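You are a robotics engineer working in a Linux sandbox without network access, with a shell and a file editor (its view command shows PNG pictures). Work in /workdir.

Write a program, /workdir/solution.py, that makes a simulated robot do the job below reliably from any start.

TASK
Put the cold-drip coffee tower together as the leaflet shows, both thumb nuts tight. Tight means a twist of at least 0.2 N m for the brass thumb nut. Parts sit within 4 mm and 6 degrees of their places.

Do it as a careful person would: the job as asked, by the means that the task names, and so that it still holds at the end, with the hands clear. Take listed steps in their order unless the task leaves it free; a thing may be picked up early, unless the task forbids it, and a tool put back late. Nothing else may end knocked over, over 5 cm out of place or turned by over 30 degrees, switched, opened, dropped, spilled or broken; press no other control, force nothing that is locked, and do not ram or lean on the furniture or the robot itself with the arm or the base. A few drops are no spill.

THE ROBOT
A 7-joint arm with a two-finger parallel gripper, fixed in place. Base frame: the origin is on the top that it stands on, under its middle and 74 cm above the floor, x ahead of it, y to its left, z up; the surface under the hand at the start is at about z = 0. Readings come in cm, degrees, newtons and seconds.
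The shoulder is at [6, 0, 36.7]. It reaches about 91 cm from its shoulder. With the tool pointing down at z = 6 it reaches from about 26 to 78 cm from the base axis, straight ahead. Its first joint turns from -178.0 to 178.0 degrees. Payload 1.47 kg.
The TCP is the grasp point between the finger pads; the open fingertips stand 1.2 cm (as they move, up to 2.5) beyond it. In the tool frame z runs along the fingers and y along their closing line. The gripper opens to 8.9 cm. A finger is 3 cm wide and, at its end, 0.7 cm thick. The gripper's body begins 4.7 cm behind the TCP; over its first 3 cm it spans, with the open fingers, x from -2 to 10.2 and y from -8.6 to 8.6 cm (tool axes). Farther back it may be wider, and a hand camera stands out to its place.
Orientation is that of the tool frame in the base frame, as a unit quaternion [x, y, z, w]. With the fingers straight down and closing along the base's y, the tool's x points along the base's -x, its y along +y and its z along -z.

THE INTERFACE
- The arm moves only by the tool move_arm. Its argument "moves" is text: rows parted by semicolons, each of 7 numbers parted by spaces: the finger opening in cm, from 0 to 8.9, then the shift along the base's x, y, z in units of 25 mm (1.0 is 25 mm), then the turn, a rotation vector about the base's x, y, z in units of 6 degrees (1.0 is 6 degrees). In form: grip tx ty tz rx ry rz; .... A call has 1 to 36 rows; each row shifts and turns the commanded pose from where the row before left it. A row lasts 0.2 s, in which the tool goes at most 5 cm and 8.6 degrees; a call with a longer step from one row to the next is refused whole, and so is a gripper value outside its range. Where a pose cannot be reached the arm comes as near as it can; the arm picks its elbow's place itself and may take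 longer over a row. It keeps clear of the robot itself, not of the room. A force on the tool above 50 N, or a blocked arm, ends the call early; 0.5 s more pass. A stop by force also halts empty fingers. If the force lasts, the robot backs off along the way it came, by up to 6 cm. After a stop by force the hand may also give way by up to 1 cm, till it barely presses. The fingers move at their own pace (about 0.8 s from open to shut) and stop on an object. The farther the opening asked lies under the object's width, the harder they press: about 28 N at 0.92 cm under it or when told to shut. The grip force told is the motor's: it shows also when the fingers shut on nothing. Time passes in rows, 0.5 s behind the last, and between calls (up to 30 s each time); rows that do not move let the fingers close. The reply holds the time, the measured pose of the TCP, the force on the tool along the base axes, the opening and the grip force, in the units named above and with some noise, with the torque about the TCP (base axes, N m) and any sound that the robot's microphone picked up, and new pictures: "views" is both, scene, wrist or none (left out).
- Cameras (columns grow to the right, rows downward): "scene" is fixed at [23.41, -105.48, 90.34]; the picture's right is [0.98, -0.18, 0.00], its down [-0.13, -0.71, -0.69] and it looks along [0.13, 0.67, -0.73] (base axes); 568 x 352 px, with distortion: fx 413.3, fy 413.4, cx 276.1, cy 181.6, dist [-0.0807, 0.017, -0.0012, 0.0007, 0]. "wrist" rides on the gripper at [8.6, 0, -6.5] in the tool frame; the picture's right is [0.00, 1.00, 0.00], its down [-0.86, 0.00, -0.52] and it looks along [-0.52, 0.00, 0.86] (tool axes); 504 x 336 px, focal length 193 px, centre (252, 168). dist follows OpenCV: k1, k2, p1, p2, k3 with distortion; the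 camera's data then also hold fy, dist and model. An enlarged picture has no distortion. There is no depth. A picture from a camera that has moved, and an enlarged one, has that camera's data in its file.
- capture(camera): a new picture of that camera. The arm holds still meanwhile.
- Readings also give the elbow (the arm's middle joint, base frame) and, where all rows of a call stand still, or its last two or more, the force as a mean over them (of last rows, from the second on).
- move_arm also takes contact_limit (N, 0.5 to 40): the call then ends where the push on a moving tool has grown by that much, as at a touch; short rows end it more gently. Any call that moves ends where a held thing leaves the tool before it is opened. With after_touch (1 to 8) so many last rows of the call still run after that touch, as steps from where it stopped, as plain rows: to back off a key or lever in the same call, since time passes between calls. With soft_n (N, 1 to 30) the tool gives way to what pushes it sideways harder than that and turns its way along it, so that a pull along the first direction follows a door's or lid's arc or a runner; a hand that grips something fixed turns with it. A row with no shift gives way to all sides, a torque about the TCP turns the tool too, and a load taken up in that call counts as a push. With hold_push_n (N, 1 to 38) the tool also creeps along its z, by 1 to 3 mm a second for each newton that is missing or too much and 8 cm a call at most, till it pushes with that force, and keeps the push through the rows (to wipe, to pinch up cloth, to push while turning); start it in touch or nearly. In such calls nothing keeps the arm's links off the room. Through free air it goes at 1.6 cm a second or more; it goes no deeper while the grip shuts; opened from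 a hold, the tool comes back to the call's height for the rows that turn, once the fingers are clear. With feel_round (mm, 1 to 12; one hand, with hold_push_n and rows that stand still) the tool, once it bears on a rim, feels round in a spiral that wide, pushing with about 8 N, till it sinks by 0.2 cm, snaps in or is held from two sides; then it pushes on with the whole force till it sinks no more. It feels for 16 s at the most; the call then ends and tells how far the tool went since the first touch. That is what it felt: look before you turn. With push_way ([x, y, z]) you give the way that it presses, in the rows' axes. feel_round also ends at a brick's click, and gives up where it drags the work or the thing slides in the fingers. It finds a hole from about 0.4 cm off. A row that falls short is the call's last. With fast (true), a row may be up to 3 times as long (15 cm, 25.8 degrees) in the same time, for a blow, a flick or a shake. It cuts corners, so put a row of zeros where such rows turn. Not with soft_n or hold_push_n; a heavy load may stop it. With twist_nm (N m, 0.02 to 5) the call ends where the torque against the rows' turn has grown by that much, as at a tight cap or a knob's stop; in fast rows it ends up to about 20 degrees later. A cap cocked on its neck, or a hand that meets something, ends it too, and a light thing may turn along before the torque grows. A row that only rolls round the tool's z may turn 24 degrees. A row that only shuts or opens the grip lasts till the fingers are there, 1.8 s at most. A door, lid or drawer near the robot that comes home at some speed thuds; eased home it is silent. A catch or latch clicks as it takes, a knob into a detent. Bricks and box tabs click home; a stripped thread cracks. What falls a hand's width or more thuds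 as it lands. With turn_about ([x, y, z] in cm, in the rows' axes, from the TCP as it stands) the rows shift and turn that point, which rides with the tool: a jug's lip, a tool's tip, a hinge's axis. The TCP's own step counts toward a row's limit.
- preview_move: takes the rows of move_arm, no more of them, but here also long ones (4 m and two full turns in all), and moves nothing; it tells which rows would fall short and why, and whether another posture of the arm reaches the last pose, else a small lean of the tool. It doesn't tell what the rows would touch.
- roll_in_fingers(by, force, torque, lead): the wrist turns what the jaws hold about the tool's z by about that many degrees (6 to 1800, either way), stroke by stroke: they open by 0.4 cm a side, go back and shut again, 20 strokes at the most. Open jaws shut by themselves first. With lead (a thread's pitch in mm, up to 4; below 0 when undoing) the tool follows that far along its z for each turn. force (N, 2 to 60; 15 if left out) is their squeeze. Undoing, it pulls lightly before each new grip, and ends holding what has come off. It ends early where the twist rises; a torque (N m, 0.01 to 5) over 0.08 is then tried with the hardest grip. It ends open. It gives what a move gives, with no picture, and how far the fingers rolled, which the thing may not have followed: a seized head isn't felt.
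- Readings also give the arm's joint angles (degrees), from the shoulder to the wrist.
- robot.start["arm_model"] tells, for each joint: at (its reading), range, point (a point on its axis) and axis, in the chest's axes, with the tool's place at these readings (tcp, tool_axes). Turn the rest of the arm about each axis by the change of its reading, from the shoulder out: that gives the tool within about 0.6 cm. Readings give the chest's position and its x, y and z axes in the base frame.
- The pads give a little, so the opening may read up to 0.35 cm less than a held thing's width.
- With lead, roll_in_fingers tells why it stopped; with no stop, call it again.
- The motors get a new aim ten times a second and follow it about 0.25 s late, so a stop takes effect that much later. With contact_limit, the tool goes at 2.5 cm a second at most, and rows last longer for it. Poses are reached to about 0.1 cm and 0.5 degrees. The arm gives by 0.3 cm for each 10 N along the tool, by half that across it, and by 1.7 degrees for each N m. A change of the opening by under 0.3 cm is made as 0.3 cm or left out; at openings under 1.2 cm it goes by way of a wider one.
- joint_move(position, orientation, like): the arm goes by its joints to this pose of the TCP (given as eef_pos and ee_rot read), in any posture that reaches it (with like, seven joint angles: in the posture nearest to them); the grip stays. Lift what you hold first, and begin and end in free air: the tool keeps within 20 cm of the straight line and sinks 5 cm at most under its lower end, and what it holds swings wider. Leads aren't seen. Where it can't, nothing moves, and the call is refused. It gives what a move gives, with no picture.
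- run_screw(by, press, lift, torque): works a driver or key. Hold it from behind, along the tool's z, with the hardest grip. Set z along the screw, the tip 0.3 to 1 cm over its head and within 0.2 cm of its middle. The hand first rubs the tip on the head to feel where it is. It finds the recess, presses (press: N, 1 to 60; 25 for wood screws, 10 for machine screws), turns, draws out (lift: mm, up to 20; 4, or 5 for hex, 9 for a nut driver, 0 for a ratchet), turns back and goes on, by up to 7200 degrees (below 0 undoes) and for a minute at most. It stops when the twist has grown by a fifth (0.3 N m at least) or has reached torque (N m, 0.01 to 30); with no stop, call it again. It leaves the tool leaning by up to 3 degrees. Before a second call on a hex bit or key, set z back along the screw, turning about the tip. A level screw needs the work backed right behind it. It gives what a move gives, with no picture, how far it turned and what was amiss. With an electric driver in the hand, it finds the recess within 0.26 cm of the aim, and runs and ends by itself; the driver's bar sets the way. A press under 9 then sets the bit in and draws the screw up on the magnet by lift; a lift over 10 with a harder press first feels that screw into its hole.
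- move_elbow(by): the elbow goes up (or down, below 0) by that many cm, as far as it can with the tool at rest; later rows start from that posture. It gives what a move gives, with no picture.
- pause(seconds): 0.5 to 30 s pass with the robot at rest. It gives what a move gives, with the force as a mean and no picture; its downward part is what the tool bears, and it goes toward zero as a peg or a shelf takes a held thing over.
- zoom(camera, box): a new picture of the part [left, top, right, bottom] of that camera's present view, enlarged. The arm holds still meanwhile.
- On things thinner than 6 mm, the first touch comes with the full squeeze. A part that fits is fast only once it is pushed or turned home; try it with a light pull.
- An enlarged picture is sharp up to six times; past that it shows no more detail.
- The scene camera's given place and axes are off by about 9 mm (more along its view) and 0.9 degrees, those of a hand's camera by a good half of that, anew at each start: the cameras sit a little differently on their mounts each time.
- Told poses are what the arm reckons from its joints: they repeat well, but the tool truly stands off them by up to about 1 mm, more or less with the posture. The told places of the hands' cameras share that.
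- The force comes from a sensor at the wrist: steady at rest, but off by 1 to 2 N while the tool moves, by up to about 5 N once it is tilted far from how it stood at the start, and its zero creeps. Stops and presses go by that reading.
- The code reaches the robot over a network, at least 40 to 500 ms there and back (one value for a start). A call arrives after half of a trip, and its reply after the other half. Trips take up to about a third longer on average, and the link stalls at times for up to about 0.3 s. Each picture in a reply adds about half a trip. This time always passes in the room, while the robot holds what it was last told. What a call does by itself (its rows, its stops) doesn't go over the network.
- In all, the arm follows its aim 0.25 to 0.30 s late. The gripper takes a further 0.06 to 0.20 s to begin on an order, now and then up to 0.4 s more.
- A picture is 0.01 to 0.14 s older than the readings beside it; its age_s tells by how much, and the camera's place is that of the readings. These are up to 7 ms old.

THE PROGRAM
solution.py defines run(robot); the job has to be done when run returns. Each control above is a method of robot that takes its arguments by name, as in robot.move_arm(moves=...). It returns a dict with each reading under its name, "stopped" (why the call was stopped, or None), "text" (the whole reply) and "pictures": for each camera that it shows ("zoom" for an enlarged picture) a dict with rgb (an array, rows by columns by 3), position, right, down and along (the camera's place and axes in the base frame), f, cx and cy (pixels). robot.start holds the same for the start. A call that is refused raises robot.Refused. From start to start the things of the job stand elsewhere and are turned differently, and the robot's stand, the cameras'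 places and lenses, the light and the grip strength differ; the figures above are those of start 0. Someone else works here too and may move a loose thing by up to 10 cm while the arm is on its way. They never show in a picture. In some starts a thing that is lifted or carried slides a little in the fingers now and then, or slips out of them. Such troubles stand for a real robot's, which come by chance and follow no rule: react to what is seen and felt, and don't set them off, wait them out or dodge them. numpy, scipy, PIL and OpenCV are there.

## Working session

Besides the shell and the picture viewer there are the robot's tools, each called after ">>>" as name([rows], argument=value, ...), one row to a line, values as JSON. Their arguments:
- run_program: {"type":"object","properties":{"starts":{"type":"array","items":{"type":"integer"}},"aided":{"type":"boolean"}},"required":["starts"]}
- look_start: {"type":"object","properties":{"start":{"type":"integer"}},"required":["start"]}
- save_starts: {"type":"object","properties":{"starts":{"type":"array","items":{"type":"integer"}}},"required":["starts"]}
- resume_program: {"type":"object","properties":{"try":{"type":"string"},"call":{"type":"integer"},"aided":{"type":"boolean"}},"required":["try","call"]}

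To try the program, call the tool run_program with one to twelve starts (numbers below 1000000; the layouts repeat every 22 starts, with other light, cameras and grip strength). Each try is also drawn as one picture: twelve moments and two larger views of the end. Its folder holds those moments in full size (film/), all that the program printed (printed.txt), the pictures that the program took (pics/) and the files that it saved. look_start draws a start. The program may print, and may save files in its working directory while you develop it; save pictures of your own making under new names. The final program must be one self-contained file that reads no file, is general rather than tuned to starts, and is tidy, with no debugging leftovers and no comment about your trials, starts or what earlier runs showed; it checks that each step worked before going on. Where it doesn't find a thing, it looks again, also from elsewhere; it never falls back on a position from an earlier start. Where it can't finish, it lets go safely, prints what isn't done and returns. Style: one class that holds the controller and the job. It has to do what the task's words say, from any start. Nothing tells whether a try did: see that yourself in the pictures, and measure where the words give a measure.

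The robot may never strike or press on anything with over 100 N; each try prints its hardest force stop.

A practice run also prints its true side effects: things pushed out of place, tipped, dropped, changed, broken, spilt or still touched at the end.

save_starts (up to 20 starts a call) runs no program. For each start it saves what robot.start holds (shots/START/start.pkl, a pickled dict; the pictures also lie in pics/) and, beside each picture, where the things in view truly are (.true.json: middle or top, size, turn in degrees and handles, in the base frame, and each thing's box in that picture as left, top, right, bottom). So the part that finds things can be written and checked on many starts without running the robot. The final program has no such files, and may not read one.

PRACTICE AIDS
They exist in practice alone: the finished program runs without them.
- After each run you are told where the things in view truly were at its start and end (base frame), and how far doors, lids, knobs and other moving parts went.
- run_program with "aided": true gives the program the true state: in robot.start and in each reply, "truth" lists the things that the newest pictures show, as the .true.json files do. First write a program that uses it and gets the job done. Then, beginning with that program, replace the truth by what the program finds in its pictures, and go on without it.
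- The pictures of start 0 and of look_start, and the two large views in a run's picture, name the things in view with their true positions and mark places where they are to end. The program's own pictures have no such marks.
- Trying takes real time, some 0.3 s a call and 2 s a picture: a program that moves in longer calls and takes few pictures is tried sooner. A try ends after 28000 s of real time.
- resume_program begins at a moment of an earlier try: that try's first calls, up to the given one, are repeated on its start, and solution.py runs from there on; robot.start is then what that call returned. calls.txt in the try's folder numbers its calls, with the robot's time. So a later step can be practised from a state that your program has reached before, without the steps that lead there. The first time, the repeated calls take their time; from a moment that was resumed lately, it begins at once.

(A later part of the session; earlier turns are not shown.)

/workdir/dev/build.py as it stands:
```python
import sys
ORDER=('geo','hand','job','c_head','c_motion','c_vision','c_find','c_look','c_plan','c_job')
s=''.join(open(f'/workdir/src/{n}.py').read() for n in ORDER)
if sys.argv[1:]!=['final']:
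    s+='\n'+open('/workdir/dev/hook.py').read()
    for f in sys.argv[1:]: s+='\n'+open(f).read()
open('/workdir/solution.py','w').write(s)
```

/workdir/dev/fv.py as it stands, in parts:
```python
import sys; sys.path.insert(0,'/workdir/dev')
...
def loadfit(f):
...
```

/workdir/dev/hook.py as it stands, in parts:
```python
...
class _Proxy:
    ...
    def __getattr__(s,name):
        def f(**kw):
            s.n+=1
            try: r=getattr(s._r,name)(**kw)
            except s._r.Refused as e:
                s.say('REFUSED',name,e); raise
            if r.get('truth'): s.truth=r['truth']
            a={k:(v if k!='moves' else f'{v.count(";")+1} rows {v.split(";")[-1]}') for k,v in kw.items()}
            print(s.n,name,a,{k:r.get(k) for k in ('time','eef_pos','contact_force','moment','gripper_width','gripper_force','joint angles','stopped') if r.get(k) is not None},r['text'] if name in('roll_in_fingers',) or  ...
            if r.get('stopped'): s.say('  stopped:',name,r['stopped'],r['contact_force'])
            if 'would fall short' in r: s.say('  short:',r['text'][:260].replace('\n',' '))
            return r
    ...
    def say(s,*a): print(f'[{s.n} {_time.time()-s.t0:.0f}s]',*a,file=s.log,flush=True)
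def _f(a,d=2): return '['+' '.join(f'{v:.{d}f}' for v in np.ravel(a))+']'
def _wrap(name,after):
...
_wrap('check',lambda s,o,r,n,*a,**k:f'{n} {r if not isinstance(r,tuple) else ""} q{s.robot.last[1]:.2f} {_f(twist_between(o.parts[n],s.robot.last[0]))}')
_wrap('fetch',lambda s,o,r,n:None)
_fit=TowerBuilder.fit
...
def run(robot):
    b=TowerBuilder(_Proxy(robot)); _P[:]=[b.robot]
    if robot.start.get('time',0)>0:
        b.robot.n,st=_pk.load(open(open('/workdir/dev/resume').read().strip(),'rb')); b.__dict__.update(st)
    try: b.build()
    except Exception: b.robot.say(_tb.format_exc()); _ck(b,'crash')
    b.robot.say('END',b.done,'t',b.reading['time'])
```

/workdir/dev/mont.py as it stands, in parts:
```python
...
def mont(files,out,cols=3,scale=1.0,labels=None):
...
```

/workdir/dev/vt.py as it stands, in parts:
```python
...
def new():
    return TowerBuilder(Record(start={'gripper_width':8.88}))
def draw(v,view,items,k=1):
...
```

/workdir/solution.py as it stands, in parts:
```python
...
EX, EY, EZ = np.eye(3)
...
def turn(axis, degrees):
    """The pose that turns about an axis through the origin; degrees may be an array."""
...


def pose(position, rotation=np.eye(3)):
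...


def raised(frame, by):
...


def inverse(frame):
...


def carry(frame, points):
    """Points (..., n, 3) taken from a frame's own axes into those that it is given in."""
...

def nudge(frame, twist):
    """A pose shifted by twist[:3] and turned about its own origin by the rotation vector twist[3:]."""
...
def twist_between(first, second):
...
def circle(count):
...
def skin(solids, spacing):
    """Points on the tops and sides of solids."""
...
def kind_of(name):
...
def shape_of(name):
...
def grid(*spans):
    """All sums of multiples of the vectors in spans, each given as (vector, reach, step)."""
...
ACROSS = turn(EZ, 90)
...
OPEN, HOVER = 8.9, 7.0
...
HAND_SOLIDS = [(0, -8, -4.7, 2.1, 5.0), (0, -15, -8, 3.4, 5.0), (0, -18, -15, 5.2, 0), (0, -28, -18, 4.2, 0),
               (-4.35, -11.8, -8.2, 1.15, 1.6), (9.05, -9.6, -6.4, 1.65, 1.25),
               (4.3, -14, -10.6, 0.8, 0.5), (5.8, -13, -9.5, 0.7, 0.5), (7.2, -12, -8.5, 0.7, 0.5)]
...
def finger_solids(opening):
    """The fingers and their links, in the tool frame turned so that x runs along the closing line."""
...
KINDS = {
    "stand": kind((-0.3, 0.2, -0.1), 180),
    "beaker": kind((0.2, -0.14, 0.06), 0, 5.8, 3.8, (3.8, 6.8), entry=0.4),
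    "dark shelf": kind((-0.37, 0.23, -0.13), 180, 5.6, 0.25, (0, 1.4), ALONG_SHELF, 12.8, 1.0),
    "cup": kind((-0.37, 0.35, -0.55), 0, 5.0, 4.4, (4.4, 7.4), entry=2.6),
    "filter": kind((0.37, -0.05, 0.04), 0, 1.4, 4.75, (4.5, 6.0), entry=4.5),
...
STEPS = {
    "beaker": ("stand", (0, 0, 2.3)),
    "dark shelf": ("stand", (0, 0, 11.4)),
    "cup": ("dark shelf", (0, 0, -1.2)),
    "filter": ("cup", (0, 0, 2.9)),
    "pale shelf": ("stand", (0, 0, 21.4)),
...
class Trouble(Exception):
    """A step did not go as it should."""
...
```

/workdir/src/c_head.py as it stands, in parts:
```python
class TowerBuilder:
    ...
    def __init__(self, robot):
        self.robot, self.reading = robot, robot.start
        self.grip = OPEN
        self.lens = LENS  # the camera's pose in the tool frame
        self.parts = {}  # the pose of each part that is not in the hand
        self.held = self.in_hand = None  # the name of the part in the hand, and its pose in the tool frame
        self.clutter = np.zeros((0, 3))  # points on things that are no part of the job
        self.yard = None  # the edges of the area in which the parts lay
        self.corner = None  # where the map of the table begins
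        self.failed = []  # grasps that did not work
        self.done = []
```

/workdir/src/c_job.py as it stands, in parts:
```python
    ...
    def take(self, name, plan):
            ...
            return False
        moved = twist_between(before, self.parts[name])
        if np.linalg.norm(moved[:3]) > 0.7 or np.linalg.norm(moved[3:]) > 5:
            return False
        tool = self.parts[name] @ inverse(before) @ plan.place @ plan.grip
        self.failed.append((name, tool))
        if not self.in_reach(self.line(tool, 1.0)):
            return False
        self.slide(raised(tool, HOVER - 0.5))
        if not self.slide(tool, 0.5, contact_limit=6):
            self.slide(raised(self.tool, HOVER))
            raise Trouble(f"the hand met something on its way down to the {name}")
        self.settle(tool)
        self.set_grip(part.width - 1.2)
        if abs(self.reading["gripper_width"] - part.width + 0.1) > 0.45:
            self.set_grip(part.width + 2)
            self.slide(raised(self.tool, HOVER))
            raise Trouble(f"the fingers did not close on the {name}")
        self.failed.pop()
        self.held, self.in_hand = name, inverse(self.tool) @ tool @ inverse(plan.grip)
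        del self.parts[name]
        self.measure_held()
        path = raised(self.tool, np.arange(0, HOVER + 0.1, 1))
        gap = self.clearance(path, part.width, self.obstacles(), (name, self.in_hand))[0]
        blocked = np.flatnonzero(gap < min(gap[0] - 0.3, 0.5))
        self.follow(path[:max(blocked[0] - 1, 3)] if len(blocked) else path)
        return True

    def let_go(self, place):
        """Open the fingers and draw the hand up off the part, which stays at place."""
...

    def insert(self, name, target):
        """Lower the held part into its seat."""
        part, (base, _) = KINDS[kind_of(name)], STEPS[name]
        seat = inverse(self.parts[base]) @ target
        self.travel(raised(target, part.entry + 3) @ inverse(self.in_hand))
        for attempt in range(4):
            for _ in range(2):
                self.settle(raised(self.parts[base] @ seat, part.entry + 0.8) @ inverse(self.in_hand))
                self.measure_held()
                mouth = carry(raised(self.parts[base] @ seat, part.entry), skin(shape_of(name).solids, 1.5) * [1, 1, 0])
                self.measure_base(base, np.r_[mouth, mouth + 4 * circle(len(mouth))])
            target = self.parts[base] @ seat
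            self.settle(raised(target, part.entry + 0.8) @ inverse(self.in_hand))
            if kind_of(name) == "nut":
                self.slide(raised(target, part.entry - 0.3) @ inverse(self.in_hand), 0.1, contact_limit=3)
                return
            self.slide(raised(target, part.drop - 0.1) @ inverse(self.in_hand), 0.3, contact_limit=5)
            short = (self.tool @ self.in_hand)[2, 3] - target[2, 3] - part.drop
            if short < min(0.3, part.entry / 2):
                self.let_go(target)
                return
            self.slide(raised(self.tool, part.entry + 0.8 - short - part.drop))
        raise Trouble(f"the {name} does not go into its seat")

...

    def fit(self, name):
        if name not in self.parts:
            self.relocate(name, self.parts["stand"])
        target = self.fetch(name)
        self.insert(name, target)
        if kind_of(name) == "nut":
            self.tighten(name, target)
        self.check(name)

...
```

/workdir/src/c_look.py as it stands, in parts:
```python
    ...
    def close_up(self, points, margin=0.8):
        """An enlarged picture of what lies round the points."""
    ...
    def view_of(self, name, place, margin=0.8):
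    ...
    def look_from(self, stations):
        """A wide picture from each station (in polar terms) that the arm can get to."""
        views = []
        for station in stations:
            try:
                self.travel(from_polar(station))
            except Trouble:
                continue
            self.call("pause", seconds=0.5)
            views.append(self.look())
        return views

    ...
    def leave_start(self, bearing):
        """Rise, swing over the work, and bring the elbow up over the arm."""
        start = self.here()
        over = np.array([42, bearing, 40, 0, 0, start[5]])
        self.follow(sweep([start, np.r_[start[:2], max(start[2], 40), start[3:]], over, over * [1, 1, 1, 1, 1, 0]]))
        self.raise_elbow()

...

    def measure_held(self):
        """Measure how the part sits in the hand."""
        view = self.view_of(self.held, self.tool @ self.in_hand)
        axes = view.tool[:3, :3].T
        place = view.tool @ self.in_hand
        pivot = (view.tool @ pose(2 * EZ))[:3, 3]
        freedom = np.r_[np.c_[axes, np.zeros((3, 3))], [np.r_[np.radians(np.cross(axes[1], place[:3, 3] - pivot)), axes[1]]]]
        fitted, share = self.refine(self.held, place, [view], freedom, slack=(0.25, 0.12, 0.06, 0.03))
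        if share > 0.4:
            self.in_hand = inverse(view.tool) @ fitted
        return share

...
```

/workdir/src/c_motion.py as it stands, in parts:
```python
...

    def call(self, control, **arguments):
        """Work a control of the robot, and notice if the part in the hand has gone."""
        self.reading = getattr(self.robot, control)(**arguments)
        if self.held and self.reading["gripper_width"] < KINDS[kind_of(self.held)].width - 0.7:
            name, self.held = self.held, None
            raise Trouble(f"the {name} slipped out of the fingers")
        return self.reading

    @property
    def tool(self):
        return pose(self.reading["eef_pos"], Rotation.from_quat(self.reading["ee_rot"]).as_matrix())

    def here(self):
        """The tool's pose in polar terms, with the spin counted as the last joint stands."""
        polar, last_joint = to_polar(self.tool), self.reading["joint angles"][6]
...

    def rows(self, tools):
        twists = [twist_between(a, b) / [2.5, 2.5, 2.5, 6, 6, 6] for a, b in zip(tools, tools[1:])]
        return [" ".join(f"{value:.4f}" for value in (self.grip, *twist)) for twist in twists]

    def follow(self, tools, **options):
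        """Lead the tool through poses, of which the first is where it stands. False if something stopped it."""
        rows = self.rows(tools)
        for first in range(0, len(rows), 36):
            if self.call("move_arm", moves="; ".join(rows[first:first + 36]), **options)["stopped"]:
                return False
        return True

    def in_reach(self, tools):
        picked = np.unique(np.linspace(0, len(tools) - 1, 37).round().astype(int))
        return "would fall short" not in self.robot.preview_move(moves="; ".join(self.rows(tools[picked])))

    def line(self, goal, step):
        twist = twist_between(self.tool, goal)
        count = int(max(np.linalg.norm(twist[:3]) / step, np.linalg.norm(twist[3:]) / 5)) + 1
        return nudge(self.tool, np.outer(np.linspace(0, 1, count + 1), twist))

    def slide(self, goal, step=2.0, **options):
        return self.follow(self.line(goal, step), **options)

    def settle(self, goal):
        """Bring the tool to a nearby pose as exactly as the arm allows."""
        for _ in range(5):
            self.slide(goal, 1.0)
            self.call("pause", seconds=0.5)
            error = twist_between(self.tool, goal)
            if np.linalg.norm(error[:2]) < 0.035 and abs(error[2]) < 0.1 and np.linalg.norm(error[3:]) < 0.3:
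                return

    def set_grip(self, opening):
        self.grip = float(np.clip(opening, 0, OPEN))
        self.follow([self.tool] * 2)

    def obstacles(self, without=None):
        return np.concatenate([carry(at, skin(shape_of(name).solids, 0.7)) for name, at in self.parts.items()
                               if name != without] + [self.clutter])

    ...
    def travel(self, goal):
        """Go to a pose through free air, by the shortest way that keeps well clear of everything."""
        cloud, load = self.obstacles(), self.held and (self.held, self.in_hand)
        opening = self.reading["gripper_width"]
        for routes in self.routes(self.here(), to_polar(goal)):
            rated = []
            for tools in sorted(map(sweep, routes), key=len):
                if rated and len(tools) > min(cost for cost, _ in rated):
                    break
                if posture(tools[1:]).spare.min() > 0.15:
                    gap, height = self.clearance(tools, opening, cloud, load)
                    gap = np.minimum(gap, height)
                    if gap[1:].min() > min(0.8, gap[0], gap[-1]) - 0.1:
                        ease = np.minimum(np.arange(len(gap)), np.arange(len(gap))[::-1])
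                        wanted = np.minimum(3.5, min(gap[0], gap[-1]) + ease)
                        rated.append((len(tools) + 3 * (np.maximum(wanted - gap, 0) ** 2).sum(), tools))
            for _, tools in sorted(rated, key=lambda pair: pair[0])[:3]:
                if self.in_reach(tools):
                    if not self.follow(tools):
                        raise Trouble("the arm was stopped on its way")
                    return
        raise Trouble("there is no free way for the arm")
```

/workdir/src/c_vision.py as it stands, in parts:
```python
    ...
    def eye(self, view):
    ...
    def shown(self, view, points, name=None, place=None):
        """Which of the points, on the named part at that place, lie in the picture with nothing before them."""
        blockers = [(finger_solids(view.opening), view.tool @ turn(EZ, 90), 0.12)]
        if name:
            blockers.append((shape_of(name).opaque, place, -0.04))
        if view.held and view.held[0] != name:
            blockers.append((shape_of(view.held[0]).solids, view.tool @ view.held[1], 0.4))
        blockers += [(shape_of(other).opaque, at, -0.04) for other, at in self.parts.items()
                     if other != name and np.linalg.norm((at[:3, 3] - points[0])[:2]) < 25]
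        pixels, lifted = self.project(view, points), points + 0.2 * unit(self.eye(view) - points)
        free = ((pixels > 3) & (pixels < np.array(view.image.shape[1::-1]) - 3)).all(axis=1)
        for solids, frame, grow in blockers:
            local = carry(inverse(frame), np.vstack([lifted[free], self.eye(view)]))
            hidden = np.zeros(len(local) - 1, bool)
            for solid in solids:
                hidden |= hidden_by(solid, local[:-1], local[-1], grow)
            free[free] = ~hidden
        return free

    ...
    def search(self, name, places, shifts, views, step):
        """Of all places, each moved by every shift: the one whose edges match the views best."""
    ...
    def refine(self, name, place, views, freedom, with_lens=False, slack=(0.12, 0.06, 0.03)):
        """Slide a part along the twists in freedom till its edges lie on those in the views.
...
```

```bash
cd /workdir && python3 - <<'E'
s=open('src/c_motion.py').read()
a=s.index('    def call('); b=s.index('    @property')
s=s[:a]+'''    def call(self, control, **arguments):
        """Work a control of the robot, and notice if the part in the hand has gone."""
        self.reading = getattr(self.robot, control)(**arguments)
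        lag = twist_between(self.aim, self.tool)
        if self.reading["stopped"] or np.abs(lag / [1, 1, 1, 4, 4, 4]).max() > 0.3:
            self.aim = self.tool
        elif control == "move_arm":
            self.aim = nudge(self.aim, 0.3 * lag)
        if self.held and self.reading["gripper_width"] < KINDS[kind_of(self.held)].width - 0.7:
            name, self.held = self.held, None
            raise Trouble(f"the {name} slipped out of the fingers")
        return self.reading

'''+s[b:]
a=s.index('    def rows('); b=s.index('    def obstacles(')
s=s[:a]+'''    def rows(self, tools):
        twists = [twist_between(a, b) / [2.5, 2.5, 2.5, 6, 6, 6] for a, b in zip([self.aim, *tools], tools)]
        return "; ".join(" ".join(f"{value:.4f}" for value in (self.grip, *twist)) for twist in twists)

    def follow(self, tools, **options):
        """Lead the tool through poses. False if something stopped it."""
        for batch in np.array_split(tools, -(-len(tools) // 36)):
            moves, self.aim = self.rows(batch), batch[-1]
            if self.call("move_arm", moves=moves, **options)["stopped"]:
                return False
        return True

    def in_reach(self, tools):
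        picked = np.unique(np.linspace(0, len(tools) - 1, 36).round().astype(int))
        return "would fall short" not in self.robot.preview_move(moves=self.rows(tools[picked]))

    def line(self, goal, step):
        twist = twist_between(self.aim, goal)
        count = int(max(np.linalg.norm(twist[:3]) / step, np.linalg.norm(twist[3:]) / 5)) + 1
        return nudge(self.aim, np.outer(np.arange(1, count + 1) / count, twist))

    def slide(self, goal, step=2.0, **options):
        return self.follow(self.line(goal, step), **options)

    def shift(self, by, step=2.0, **options):
        return self.slide(pose(by) @ self.aim, step, **options)

    def set_grip(self, opening):
        self.grip = float(np.clip(opening, 0, OPEN))
        self.follow([self.aim])

    def rest(self):
        self.call("pause", seconds=0.5)

'''+s[b:]
s=s.replace("if self.in_reach(tools):\n                    if not self.follow(tools):","if self.in_reach(tools[1:]):\n                    if not self.follow(tools[1:]):")
open('src/c_motion.py','w').write(s)

s=open('src/c_head.py').read()
s=s.replace("        self.grip = OPEN\n","        self.aim, self.grip = self.tool, OPEN  # what the arm and the fingers were last told\n")
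open('src/c_head.py','w').write(s)

s=open('src/c_vision.py').read()
s=s.replace("blockers = [(finger_solids(view.opening), view.tool @ turn(EZ, 90), 0.12)]","blockers = [(finger_solids(view.opening), view.tool @ ACROSS, 0.12), (HAND_SOLIDS[:1], view.tool, 0.12)]")
open('src/c_vision.py','w').write(s)

s=open('src/c_look.py').read()
s=s.replace('self.call("pause", seconds=0.5)','self.rest()')
s=s.replace("over, over * [1, 1, 1, 1, 1, 0]]))","over, over * [1, 1, 1, 1, 1, 0]])[1:])")
a=s.index('    def measure_held(')
s=s[:a]+'''    def measure_held(self, standing=False):
        """Measure how the part sits in the hand, and give its place; standing: it has not been lifted yet."""
        self.rest()
        view = self.view_of(self.held, self.tool @ self.in_hand, 1.5)
        place, (x, y, z) = view.tool @ self.in_hand, view.tool[:3, :3].T
        if standing:
            freedom = self.freedom(self.held, place)
        else:
            freedom = np.array([[*x, 0, 0, 0], [*y, 0, 0, 0], [*z, 0, 0, 0], [0, 0, 0, *y]])
        fitted, share = self.refine(self.held, place, [view], freedom)
        if share < 0.65:
            pivot = view.tool @ pose(1.5 * EZ)
            tilted = pivot @ turn(EY, np.arange(-24, 25, 3)) @ inverse(pivot) @ place
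            slid = self.search(self.held, tilted, grid((x, 1.5, 0.15), (z, 1.5, 0.15)), [view], 0.2)
            fitted, share = max((fitted, share), self.refine(self.held, slid, [view], freedom), key=lambda fit: fit[1])
        if share > 0.45:
            self.in_hand = inverse(view.tool) @ fitted
        return view.tool @ self.in_hand

    def measure_base(self, name, around):
        """Measure a part of the tower from where the hand is."""
        view = self.close_up(around)
        place, share = self.refine(name, self.parts[name], [view], self.freedom(name, self.parts[name]))
        if share > 0.55:
            self.parts[name] = place
        return share
'''
open('src/c_look.py','w').write(s)

s=open('src/c_job.py').read()
s=s.replace('''        self.slide(raised(tool, HOVER - 0.5))
        if not self.slide(tool, 0.5, contact_limit=6):
            self.slide(raised(self.tool, HOVER))
            raise Trouble(f"the hand met something on its way down to the {name}")
        self.settle(tool)
''','''        self.slide(raised(tool, HOVER - 0.5))
        if not self.slide(tool, 0.5, contact_limit=6):
            self.shift(HOVER * EZ)
            raise Trouble(f"the hand met something on its way down to the {name}")
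''')
s=s.replace("self.slide(raised(self.tool, HOVER))","self.shift(HOVER * EZ)")
s=s.replace('''        self.measure_held()
        path = raised(self.tool, np.arange(0, HOVER + 0.1, 1))''','''        self.measure_held(standing=True)
        path = raised(self.aim, np.arange(0, HOVER + 0.1, 1))''')
s=s.replace('''        self.call("pause", seconds=0.5)
        self.measure_held()
''','''        self.measure_held()
''')
a=s.index('    def insert('); b=s.index('    def fit(')
s=s[:a]+'''    def align(self, goal):
        """Bring the held part to a nearby pose as exactly as the arm's steps allow, and give its place."""
        for _ in range(5):
            place = self.measure_held()
            error = twist_between(place, goal)
            if np.abs(error[3:]).max() > 0.5:
                self.slide(goal @ inverse(self.in_hand), 1.0)
            elif np.abs(error[:3] / [1, 1, 3]).max() > 0.055:
                self.shift(error[:3], 1.0)
            else:
                return place
        return self.measure_held()

    def insert(self, name, target):
        """Lower the held part into its seat."""
        part, (base, _) = KINDS[kind_of(name)], STEPS[name]
        seat = inverse(self.parts[base]) @ target
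        self.travel(raised(target, part.entry + 3) @ inverse(self.in_hand))
        self.rest()
        mouth = carry(raised(target, part.entry), skin(shape_of(name).solids, 1.5) * [1, 1, 0])
        self.measure_base(base, np.r_[mouth, mouth + 4 * circle(len(mouth))])
        target = self.parts[base] @ seat
        self.measure_held()
        self.slide(raised(target, part.entry + 0.6) @ inverse(self.in_hand), 1.0)
        for aside in [0 * EX, 0 * EX, *(0.08 * circle(4)), *(0.16 * circle(6))]:
            place = self.align(pose(aside) @ raised(target, part.entry + 0.6))
            way, top = place[2, 3] - target[2, 3] - part.drop, self.tool[2, 3]
            if kind_of(name) == "nut":
                self.shift(-1.0 * EZ, 0.1, contact_limit=3)
                return target
            self.shift(-(way + 0.15) * EZ, 0.3, contact_limit=4)
            if top - self.tool[2, 3] > way - min(0.3, part.entry / 2):
                self.let_go(target)
                return target
            self.shift((top - self.tool[2, 3]) * EZ, 1.0)
        raise Trouble(f"the {name} does not go into its seat")

    def tighten(self, name, target):
        self.held = None
        self.parts[name] = target
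        for _ in range(4):
            reply = self.call("roll_in_fingers", by=1800, force=15, torque=0.28, lead=1.25)
            if "twist" in reply["text"] or reply["stopped"]:
                break
        self.set_grip(KINDS["nut"].width + 1.2)
        self.shift(HOVER * EZ)

    def check(self, name):
        self.rest()
        view = self.view_of(name, self.parts[name])
        freedom = np.r_[self.freedom(name, self.parts[name]), np.eye(6)[2:3]]
        place, share = self.refine(name, self.parts[name], [view], freedom, slack=(0.2, 0.12, 0.06, 0.03))
        if share > 0.55:
            self.parts[name] = place
        return share, twist_between(self.parts[name], place)

'''+s[b:]
s=s.replace("        self.insert(name, target)\n","        target = self.insert(name, target)\n")
open('src/c_job.py','w').write(s)

s=open('dev/hook.py').read()
s=s.replace("_wrap('fetch',lambda s,o,r,n:None)","_wrap('align',lambda s,o,r,g:f'{_f(twist_between(g,r))} j {_f(s.reading[\"joint angles\"],0)}')")
s=s.replace("b.__dict__.update(st)","b.__dict__.update(st); b.aim=st.get('aim',b.tool)")
s=s.replace("if r.get('stopped'): s.say('  stopped:',name,r['stopped'],r['contact_force'])","if r.get('stopped'): s.say('  stopped:',name,r['stopped'].replace('the force on the tool changed by as much as was asked','touch')[:70].split(';')[0],r['eef_pos'])\n            if name=='roll_in_fingers' or 'sound' in r: s.say('  ',name,{k:v for k,v in r.items() if k not in('text','pictures','truth','joint angles','elbow','chest position','chest axes','ee_rot','stopped')})")
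open('dev/hook.py','w').write(s)
s=open('dev/vt.py').read()
s=s.replace("start={'gripper_width':8.88}","start={'gripper_width':8.88,'eef_pos':[30,0,30],'ee_rot':[0,1,0,0]}")
open('dev/vt.py','w').write(s)
E
python3 dev/build.py; grep -n "settle\|sound" solution.py | head; grep -h -i -o ".\{30\}sound.\{60\}" runs/012_start12/raw.txt | head -3
```

```text
1155:            print(s.n,name,a,{k:r.get(k) for k in ('time','eef_pos','contact_force','moment','gripper_width','gripper_force','joint angles','stopped') if r.get(k) is not None},r['text'] if name in('roll_in_fingers',) or 'sound' in r['text'] or 'would fall short' in r else '',file=s.raw,flush=True)
1157:            if name=='roll_in_fingers' or 'sound' in r: s.say('  ',name,{k:v for k,v in r.items() if k not in('text','pictures','truth','joint angles','elbow','chest position','chest axes','ee_rot','stopped')})
1193:_wrap('settle',lambda s,o,r,g,*a,**k:f'{_f(twist_between(g,s.tool))} j3 {s.reading["joint angles"][2]:.0f}' if _os.path.exists('/workdir/dev/verbose') else None)
```

>>> run_program(starts=[12,2], aided=true)

```text
start 12: the program ran to its end; ended at 141 s after 105 calls; force stops 0; side effects: none; picture: runs/015_start12/film.png
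truly, at the start (base frame, cm): coffee tower stand middle [10.4, -28.1, 12.1], turned 6.0 degrees; clear beaker middle [37.0, -28.5, 3.4], turned -97.0 degrees; dark shelf middle [14.5, -58.4, 0.7], turned 71.0 degrees; amber grounds cup middle [18.3, -42.6, 3.7], turned -176.0 degrees; coffee filter middle [27.8, -52.3, 3.0], turned 62.0 degrees; pale shelf middle [26.5, -21.4, 0.7], turned -91.0 degrees; blue water tank middle [31.0, -6.5, 4.6], turned -91.0 degrees; wooden tank lid middle [27.4, 10.2, 1.0], turned -151.0 degrees; brass drip valve middle [35.6, -14.7, 0.7], turned 70.0 degrees; brass thumb nut middle [34.3, -20.9, 0.8], turned -37.0 degrees; brass thumb nut middle [33.8, -40.5, 0.8], turned -78.0 degrees
truly, at the end (base frame, cm): coffee tower stand middle [10.4, -28.1, 12.1], turned 6.0 degrees; clear beaker middle [10.4, -28.1, 5.8], turned -55.0 degrees; dark shelf middle [16.0, -63.4, 0.7], turned 69.0 degrees; amber grounds cup middle [18.3, -42.6, 3.7], turned -176.0 degrees; coffee filter middle [27.8, -52.3, 3.0], turned 62.0 degrees; pale shelf middle [26.5, -21.4, 0.7], turned -91.0 degrees; blue water tank middle [31.0, -6.5, 4.6], turned -91.0 degrees; wooden tank lid middle [27.4, 10.2, 1.0], turned -151.0 degrees; brass drip valve middle [35.6, -14.7, 0.7], turned 70.0 degrees; brass thumb nut middle [34.3, -20.9, 0.8], turned -37.0 degrees; brass thumb nut middle [33.8, -40.5, 0.8], turned -78.0 degrees; leaflet middle [-4.6, -69.1, 13.3], turned 90.0 degrees

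start 2: the program ran to its end; ended at 332 s after 268 calls; force stops 0; side effects: none; picture: runs/015_start2/film.png
truly, at the start (base frame, cm): coffee tower stand middle [24.4, -37.9, 12.1], turned 87.0 degrees; clear beaker middle [36.2, -53.9, 3.4], turned -82.0 degrees; dark shelf middle [24.9, -60.3, 0.7], turned -85.0 degrees; amber grounds cup middle [37.3, -67.0, 3.7], turned 143.0 degrees; coffee filter middle [27.3, -79.0, 3.0], turned 153.0 degrees; pale shelf middle [31.0, -16.1, 0.7], turned 93.0 degrees; blue water tank middle [9.5, -38.0, 4.6], turned -91.0 degrees; wooden tank lid middle [40.8, -4.1, 1.0], turned 76.0 degrees; brass drip valve middle [11.5, -27.5, 0.7], turned 125.0 degrees; brass thumb nut middle [37.9, -33.4, 0.8], turned -13.0 degrees; brass thumb nut middle [35.8, 5.1, 0.8], turned -21.0 degrees; wooden valve holder middle [39.5, -12.0, 2.0], turned 95.0 degrees
truly, at the end (base frame, cm): coffee tower stand middle [24.4, -37.9, 12.1], turned 87.0 degrees; clear beaker middle [24.3, -37.9, 5.8], turned -79.0 degrees; dark shelf middle [24.4, -38.0, 12.1], turned -93.0 degrees; amber grounds cup middle [24.4, -38.0, 13.9], turned 145.0 degrees; coffee filter middle [24.4, -38.1, 16.2], turned 171.0 degrees; pale shelf middle [31.2, -16.3, 0.7], turned 94.0 degrees; blue water tank middle [9.5, -38.0, 4.6], turned -91.0 degrees; wooden tank lid middle [40.8, -4.1, 1.0], turned 76.0 degrees; brass drip valve middle [11.5, -27.5, 0.7], turned 125.0 degrees; brass thumb nut middle [37.9, -33.4, 0.8], turned -13.0 degrees; brass thumb nut middle [35.8, 5.1, 0.8], turned -21.0 degrees; wooden valve holder middle [39.5, -12.0, 2.0], turned 95.0 degrees; red strainer middle [36.5, 21.0, 2.5], turned 90.0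 degrees; tall bamboo post middle [25.5, 22.5, 9.4], turned 95.0 degrees
```

```bash
cd /workdir && rm dev/verbose; tail -n 14 runs/015_start12/log.txt | cut -c1-200; echo; cut -c1-170 runs/015_start2/log.txt | grep -v "measure_held q0.[789]. \[-\?0.0. -\?0.0. -\?0.0. -\?0.00 -\?0.[0-2]"
```

```text
    ~~~~~~~~^^^^^^
  File "solution.py", line 1199, in _fit2
    _ck(s,name); s.robot.say('=====',name,'t',s.reading['time']); return _fit(s,name)
                                                                         ~~~~^^^^^^^^
  File "solution.py", line 1124, in fit
    target = self.fetch(name)
  File "solution.py", line 1059, in fetch
    if self.take(name, plan):
       ~~~~~~~~~^^^^^^^^^^^^
  File "solution.py", line 1020, in take
    raise Trouble(f"the fingers did not close on the {name}")
<run_path>.Trouble: the fingers did not close on the dark shelf

[105 97s] END ['beaker'] t 140.8

[65 56s] survey lens [-0.36 -0.09 -0.17 -0.06 -0.46 0.25] missing set() clutter 311
[65 56s] ===== beaker t 70.1
[65 56s] choose_grasp beaker cost 0.9 0s pick [62 -61 6 -0 -0 1] put [42 -64 8 -0 -0 7] grip [0.0 0.0 5.9]
[70 63s] inspect beaker True q0.81 [-0.00 0.07 0.00 0.00 0.00 0.00]
[81 75s] measure_base stand q0.94 [0.00 -0.02 0.00 0.00 0.00 -0.05]
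[101 89s] align [-0.02 0.07 -0.04 -0.08 0.09 0.07] j [-45 20 -17 138 15 23 -18]
[102 91s]   stopped: move_arm stopped in row 4: touch [24.47, -38.03, 8.31]
[104 92s] let_go beaker at [0.01 0.08 0.16 0.00 0.00 0.17]
[106 93s] check beaker  q0.88 [-0.02 0.03 0.12 0.00 0.00 0.00]
[106 93s] ===== dark shelf t 128.8
[106 94s] choose_grasp dark shelf cost 4.5 1s pick [66 -73 2 -0 0 -11] put [45 -66 14 -0 0 -28] grip [2.6 0.0 2.4]
[111 99s] inspect dark shelf True q0.91 [0.01 0.03 0.00 0.00 0.00 -0.10]
[122 110s] measure_base stand q0.83 [0.01 0.06 0.00 0.00 0.00 -0.00]
[124 112s] measure_held q0.85 [-0.02 -0.00 0.03 0.00 -0.30 -0.00] w5.6
[130 116s] align [-0.02 0.03 0.02 -0.14 -0.04 -0.27] j [-39 -1 -27 128 -1 53 29]
[134 125s] let_go dark shelf at [0.01 0.07 0.81 -0.10 -0.01 -0.19]
[136 127s] check dark shelf  q0.80 [0.01 -0.04 -0.06 0.00 0.00 -0.04]
[136 127s] ===== cup t 174.8
[136 127s] choose_grasp cup cost 2.7 1s pick [74 -65 7 -1 -10 -7] put [42 -64 17 -1 -10 -5] grip [-0.1 0.0 6.9]
[141 131s] inspect cup True q0.83 [-0.01 0.02 0.00 0.00 0.00 0.00]
[152 143s] measure_base dark shelf q0.77 [-0.02 -0.02 0.00 0.00 0.00 -0.09]
[157 147s] align [-0.03 -0.03 -0.01 -0.06 -0.13 0.11] j [-36 -3 -28 147 -5 26 10]
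[158 149s]   stopped: move_arm stopped in row 12: touch [24.43, -37.95, 16.98]
[160 151s] let_go cup at [0.07 -0.02 0.06 -0.05 -0.17 0.03]
[162 152s] check cup  q0.85 [0.05 -0.04 -0.03 0.00 0.00 0.00]
[162 152s] ===== filter t 211.6
[162 153s] choose_grasp filter cost 5.8 1s pick [82 -75 8 -5 -30 -9] put [42 -64 21 -3 -30 -6] grip [-0.4 0.0 7.7]
[167 156s] inspect filter True q0.87 [0.01 0.06 0.00 0.00 0.00 0.00]
[173 160s] measure_held q0.50 [0.01 -0.06 0.00 0.00 0.00 -0.00] w1.37
[178 166s] measure_base cup q0.51 [0.00 0.00 0.00 0.00 0.00 0.00]
[180 167s] measure_held q0.73 [0.08 0.02 -0.11 0.00 -0.40 -0.00] w1.37
[183 169s] measure_held q0.68 [0.05 -0.00 -0.08 -0.00 -0.26 -0.00] w1.37
[183 169s] align [0.02 -0.02 0.02 0.26 -0.36 0.32] j [-43 -18 -28 158 -44 10 39]
[184 172s]   stopped: move_arm stopped in row 18: touch [24.35, -37.69, 20.92]
[187 174s] measure_held q0.68 [-0.45 0.01 -0.26 0.00 -5.25 -0.00] w1.37
[193 178s] measure_held q0.72 [0.08 0.00 -0.25 -0.00 -1.35 0.00] w1.37
[196 180s] align [-0.05 -0.00 -0.10 0.22 0.24 -0.01] j [-67 -14 -9 158 -75 -2 68]
[197 181s]   stopped: move_arm stopped in row 3: touch [24.2, -37.43, 25.08]
[203 185s] measure_held q0.72 [-0.08 0.01 0.11 -0.00 0.27 0.00] w1.37
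[203 185s] align [-0.03 0.04 -0.16 -0.09 0.13 -0.00] j [-68 -14 -8 158 -74 -2 68]
[204 187s]   stopped: move_arm stopped in row 3: touch [24.27, -37.36, 25.05]
[207 189s] measure_held q0.69 [0.32 0.00 -0.34 0.00 -0.37 0.00] w1.37
[210 191s] measure_held q0.68 [-0.21 -0.01 0.38 0.00 1.53 -0.00] w1.37
[213 193s] align [-0.02 0.01 0.01 0.09 0.26 0.07] j [-61 -16 -13 159 -64 1 58]
[214 195s]   stopped: move_arm stopped in row 4: touch [24.22, -37.32, 24.99]
[217 197s] measure_held q0.70 [0.02 -0.00 0.02 0.00 0.31 -0.00] w1.37
[220 199s] measure_held q0.66 [0.02 0.00 -0.01 -0.00 0.08 0.00] w1.37
[223 201s] measure_held q0.68 [0.06 -0.01 -0.11 0.00 -0.41 -0.00] w1.37
[226 203s] measure_held q0.71 [0.05 -0.00 0.05 0.00 0.70 -0.00] w1.37
[232 207s] measure_held q0.67 [-0.05 0.00 -0.06 0.00 -0.80 0.00] w1.37
[232 207s] align [0.02 0.10 -0.00 0.57 0.18 0.06] j [-63 -16 -12 160 -60 0 54]
[233 211s]   stopped: move_arm stopped in row 17: touch [24.17, -37.38, 21.16]
[236 214s] measure_held q0.73 [-0.47 -0.00 0.64 0.00 0.41 -0.00] w1.32
[239 216s] measure_held q0.70 [0.28 -0.00 -0.15 -0.00 1.06 0.00] w1.32
[242 218s] measure_held q0.67 [-0.27 -0.00 0.14 0.00 -1.06 -0.00] w1.32
[245 220s] measure_held q0.71 [0.41 -0.00 -0.35 0.00 0.61 0.00] w1.32
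[248 222s] measure_held q0.62 [-0.05 0.01 0.15 -0.00 0.72 -0.00] w1.32
[251 224s] measure_held q0.73 [-0.37 -0.00 0.21 -0.00 -1.33 0.00] w1.32
[251 224s] align [-0.04 0.10 -0.36 1.16 0.47 -0.02] j [-59 -17 -14 160 -50 3 46]
[252 227s]   stopped: move_arm stopped in row 17: touch [24.17, -37.54, 21.14]
[254 229s] let_go filter at [-0.10 0.05 0.17 1.14 0.46 -0.06]
[256 230s] check filter  q0.76 [0.11 -0.32 1.46 0.00 0.00 0.00]
[256 230s] ===== pale shelf t 314.9
[256 230s] choose_grasp pale shelf cost 0.6 0s pick [31 -37 2 -0 0 -50] put [45 -66 24 -0 0 -28] grip [2.6 0.0 2.4]
[261 234s] inspect pale shelf True q0.96 [0.02 0.04 0.00 0.00 0.00 -0.05]
[268 240s]   stopped: move_arm stopped in row 7: the held thing left the tool [31.17, -18.77, 8.4]
[268 240s] TROUBLE the pale shelf slipped out of the fingers
[268 240s] Traceback (most recent call last):
  File "solution.py", line 1208, in run
    try: b.build()
         ~~~~~~~^^
  File "solution.py", line 1135, in build
    self.fit(name)
    ~~~~~~~~^^^^^^
  File "solution.py", line 1199, in _fit2
    _ck(s,name); s.robot.say('=====',name,'t',s.reading['time']); return _fit(s,name)
                                                                         ~~~~^^^^^^^^
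  File "solution.py", line 1124, in fit
    target = self.fetch(name)
  File "solution.py", line 1059, in fetch
    if self.take(name, plan):
       ~~~~~~~~~^^^^^^^^^^^^
  File "solution.py", line 1028, in take
    self.follow(path[:max(blocked[0] - 1, 3)] if len(blocked) else path)
    ~~~~~~~~~~~^^^^^^^^^^^^^^^^^^^^^^^^^^^^^^^^^^^^^^^^^^^^^^^^^^^^^^^^^
  File "solution.py", line 462, in follow
    if self.call("move_arm", moves=moves, **options)["stopped"]:
       ~~~~~~~~~^^^^^^^^^^^^^^^^^^^^^^^^^^^^^^^^^^^^
  File "solution.py", line 441, in call
    raise Trouble(f"the {name} slipped out of the fingers")
<run_path>.Trouble: the pale shelf slipped out of the fingers

[268 240s] END ['beaker', 'dark shelf', 'cup', 'filter'] t 332.2
```

```bash
cd /workdir && grep -A8 "== dark" runs/015_start12/log.txt | cut -c1-170; sed -n '92,105p' runs/015_start12/raw.txt | cut -c1-200 | tail -n 8; rm -f v/a.png; python3 - <<'E'
import sys; sys.path.insert(0,'/workdir/dev')
from fv import *
ims=[];lab=[]
for run,ns in (('015_start12',None),('015_start2',(173,178,180,187,203,256))):
    fs=sorted(glob.glob(f'runs/{run}/fit/*'))
    fs=fs[-3:] if ns is None else [f for f in fs if int(f.split('/')[-1][:4]) in ns]
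    for f in fs:
        v,d=loadfit(f); ims.append(draw(v,d.views[-1],[(d.name,d.place)],1.5)); lab.append(f'{f[-18:]} {d.share:.2f}')
mont(ims,'v/a.png',3,.66,lab)
E
```

```text
[94 84s] ===== dark shelf t 120.6
[94 86s] choose_grasp dark shelf cost 3.7 2s pick [63 -83 3 -9 -18 -25] put [29 -72 14 20 -4 79] grip [4.3 0.0 2.8]
[99 90s] inspect dark shelf True q0.83 [-0.00 -0.05 0.00 0.00 0.00 -0.11]
[105 97s] TROUBLE the fingers did not close on the dark shelf
[105 97s] Traceback (most recent call last):
  File "solution.py", line 1208, in run
    try: b.build()
         ~~~~~~~^^
  File "solution.py", line 1135, in build
98 pause {'seconds': 0.5} {'time': 131.3, 'eef_pos': [13.16, -62.44, 9.83], 'contact_force': [0.0, -0.3, -0.2], 'moment': [0.02, 0.01, -0.02], 'gripper_width': 7.58, 'gripper_force': 0.1, 'joint angle
99 zoom {'camera': 'wrist', 'box': [105, 121, 402, 319]} {} 
100 preview_move {'moves': '7 rows  7.6000 -0.0006 -0.0022 -0.3995 -0.0010 0.0023 -0.0053'} {} 
101 move_arm {'moves': '1 rows 7.6000 -0.0040 -0.0152 -0.1966 -0.0072 0.0161 -0.0372'} {'time': 132.6, 'eef_pos': [13.27, -62.52, 9.32], 'contact_force': [0.5, -0.4, -0.1], 'moment': [0.05, 0.05, -0.0
102 move_arm {'moves': '13 rows  7.6000 -0.0010 0.0005 -0.1999 0.0006 0.0001 -0.0001', 'contact_limit': 6} {'time': 135.9, 'eef_pos': [13.14, -62.48, 2.83], 'contact_force': [0.0, -0.3, -0.3], 'moment
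103 move_arm {'moves': '1 rows 4.4000 0.0000 0.0000 0.0000 0.0000 0.0000 0.0000'} {'time': 137.4, 'eef_pos': [13.37, -62.61, 3.15], 'contact_force': [1.7, 0.5, 4.6], 'moment': [-0.09, -0.12, 0.03], 'g
104 move_arm {'moves': '1 rows 7.6000 0.0000 0.0000 0.0000 0.0000 0.0000 0.0000'} {'time': 139.3, 'eef_pos': [13.32, -62.58, 3.13], 'contact_force': [-0.1, -0.2, -0.1], 'moment': [0.04, 0.02, -0.01], 
105 move_arm {'moves': '4 rows  7.6000 0.0000 0.0000 0.7000 0.0000 0.0000 0.0000'} {'time': 140.8, 'eef_pos': [13.17, -62.36, 9.8], 'contact_force': [0.0, -0.3, -0.3], 'moment': [0.02, 0.01, -0.01], '
```

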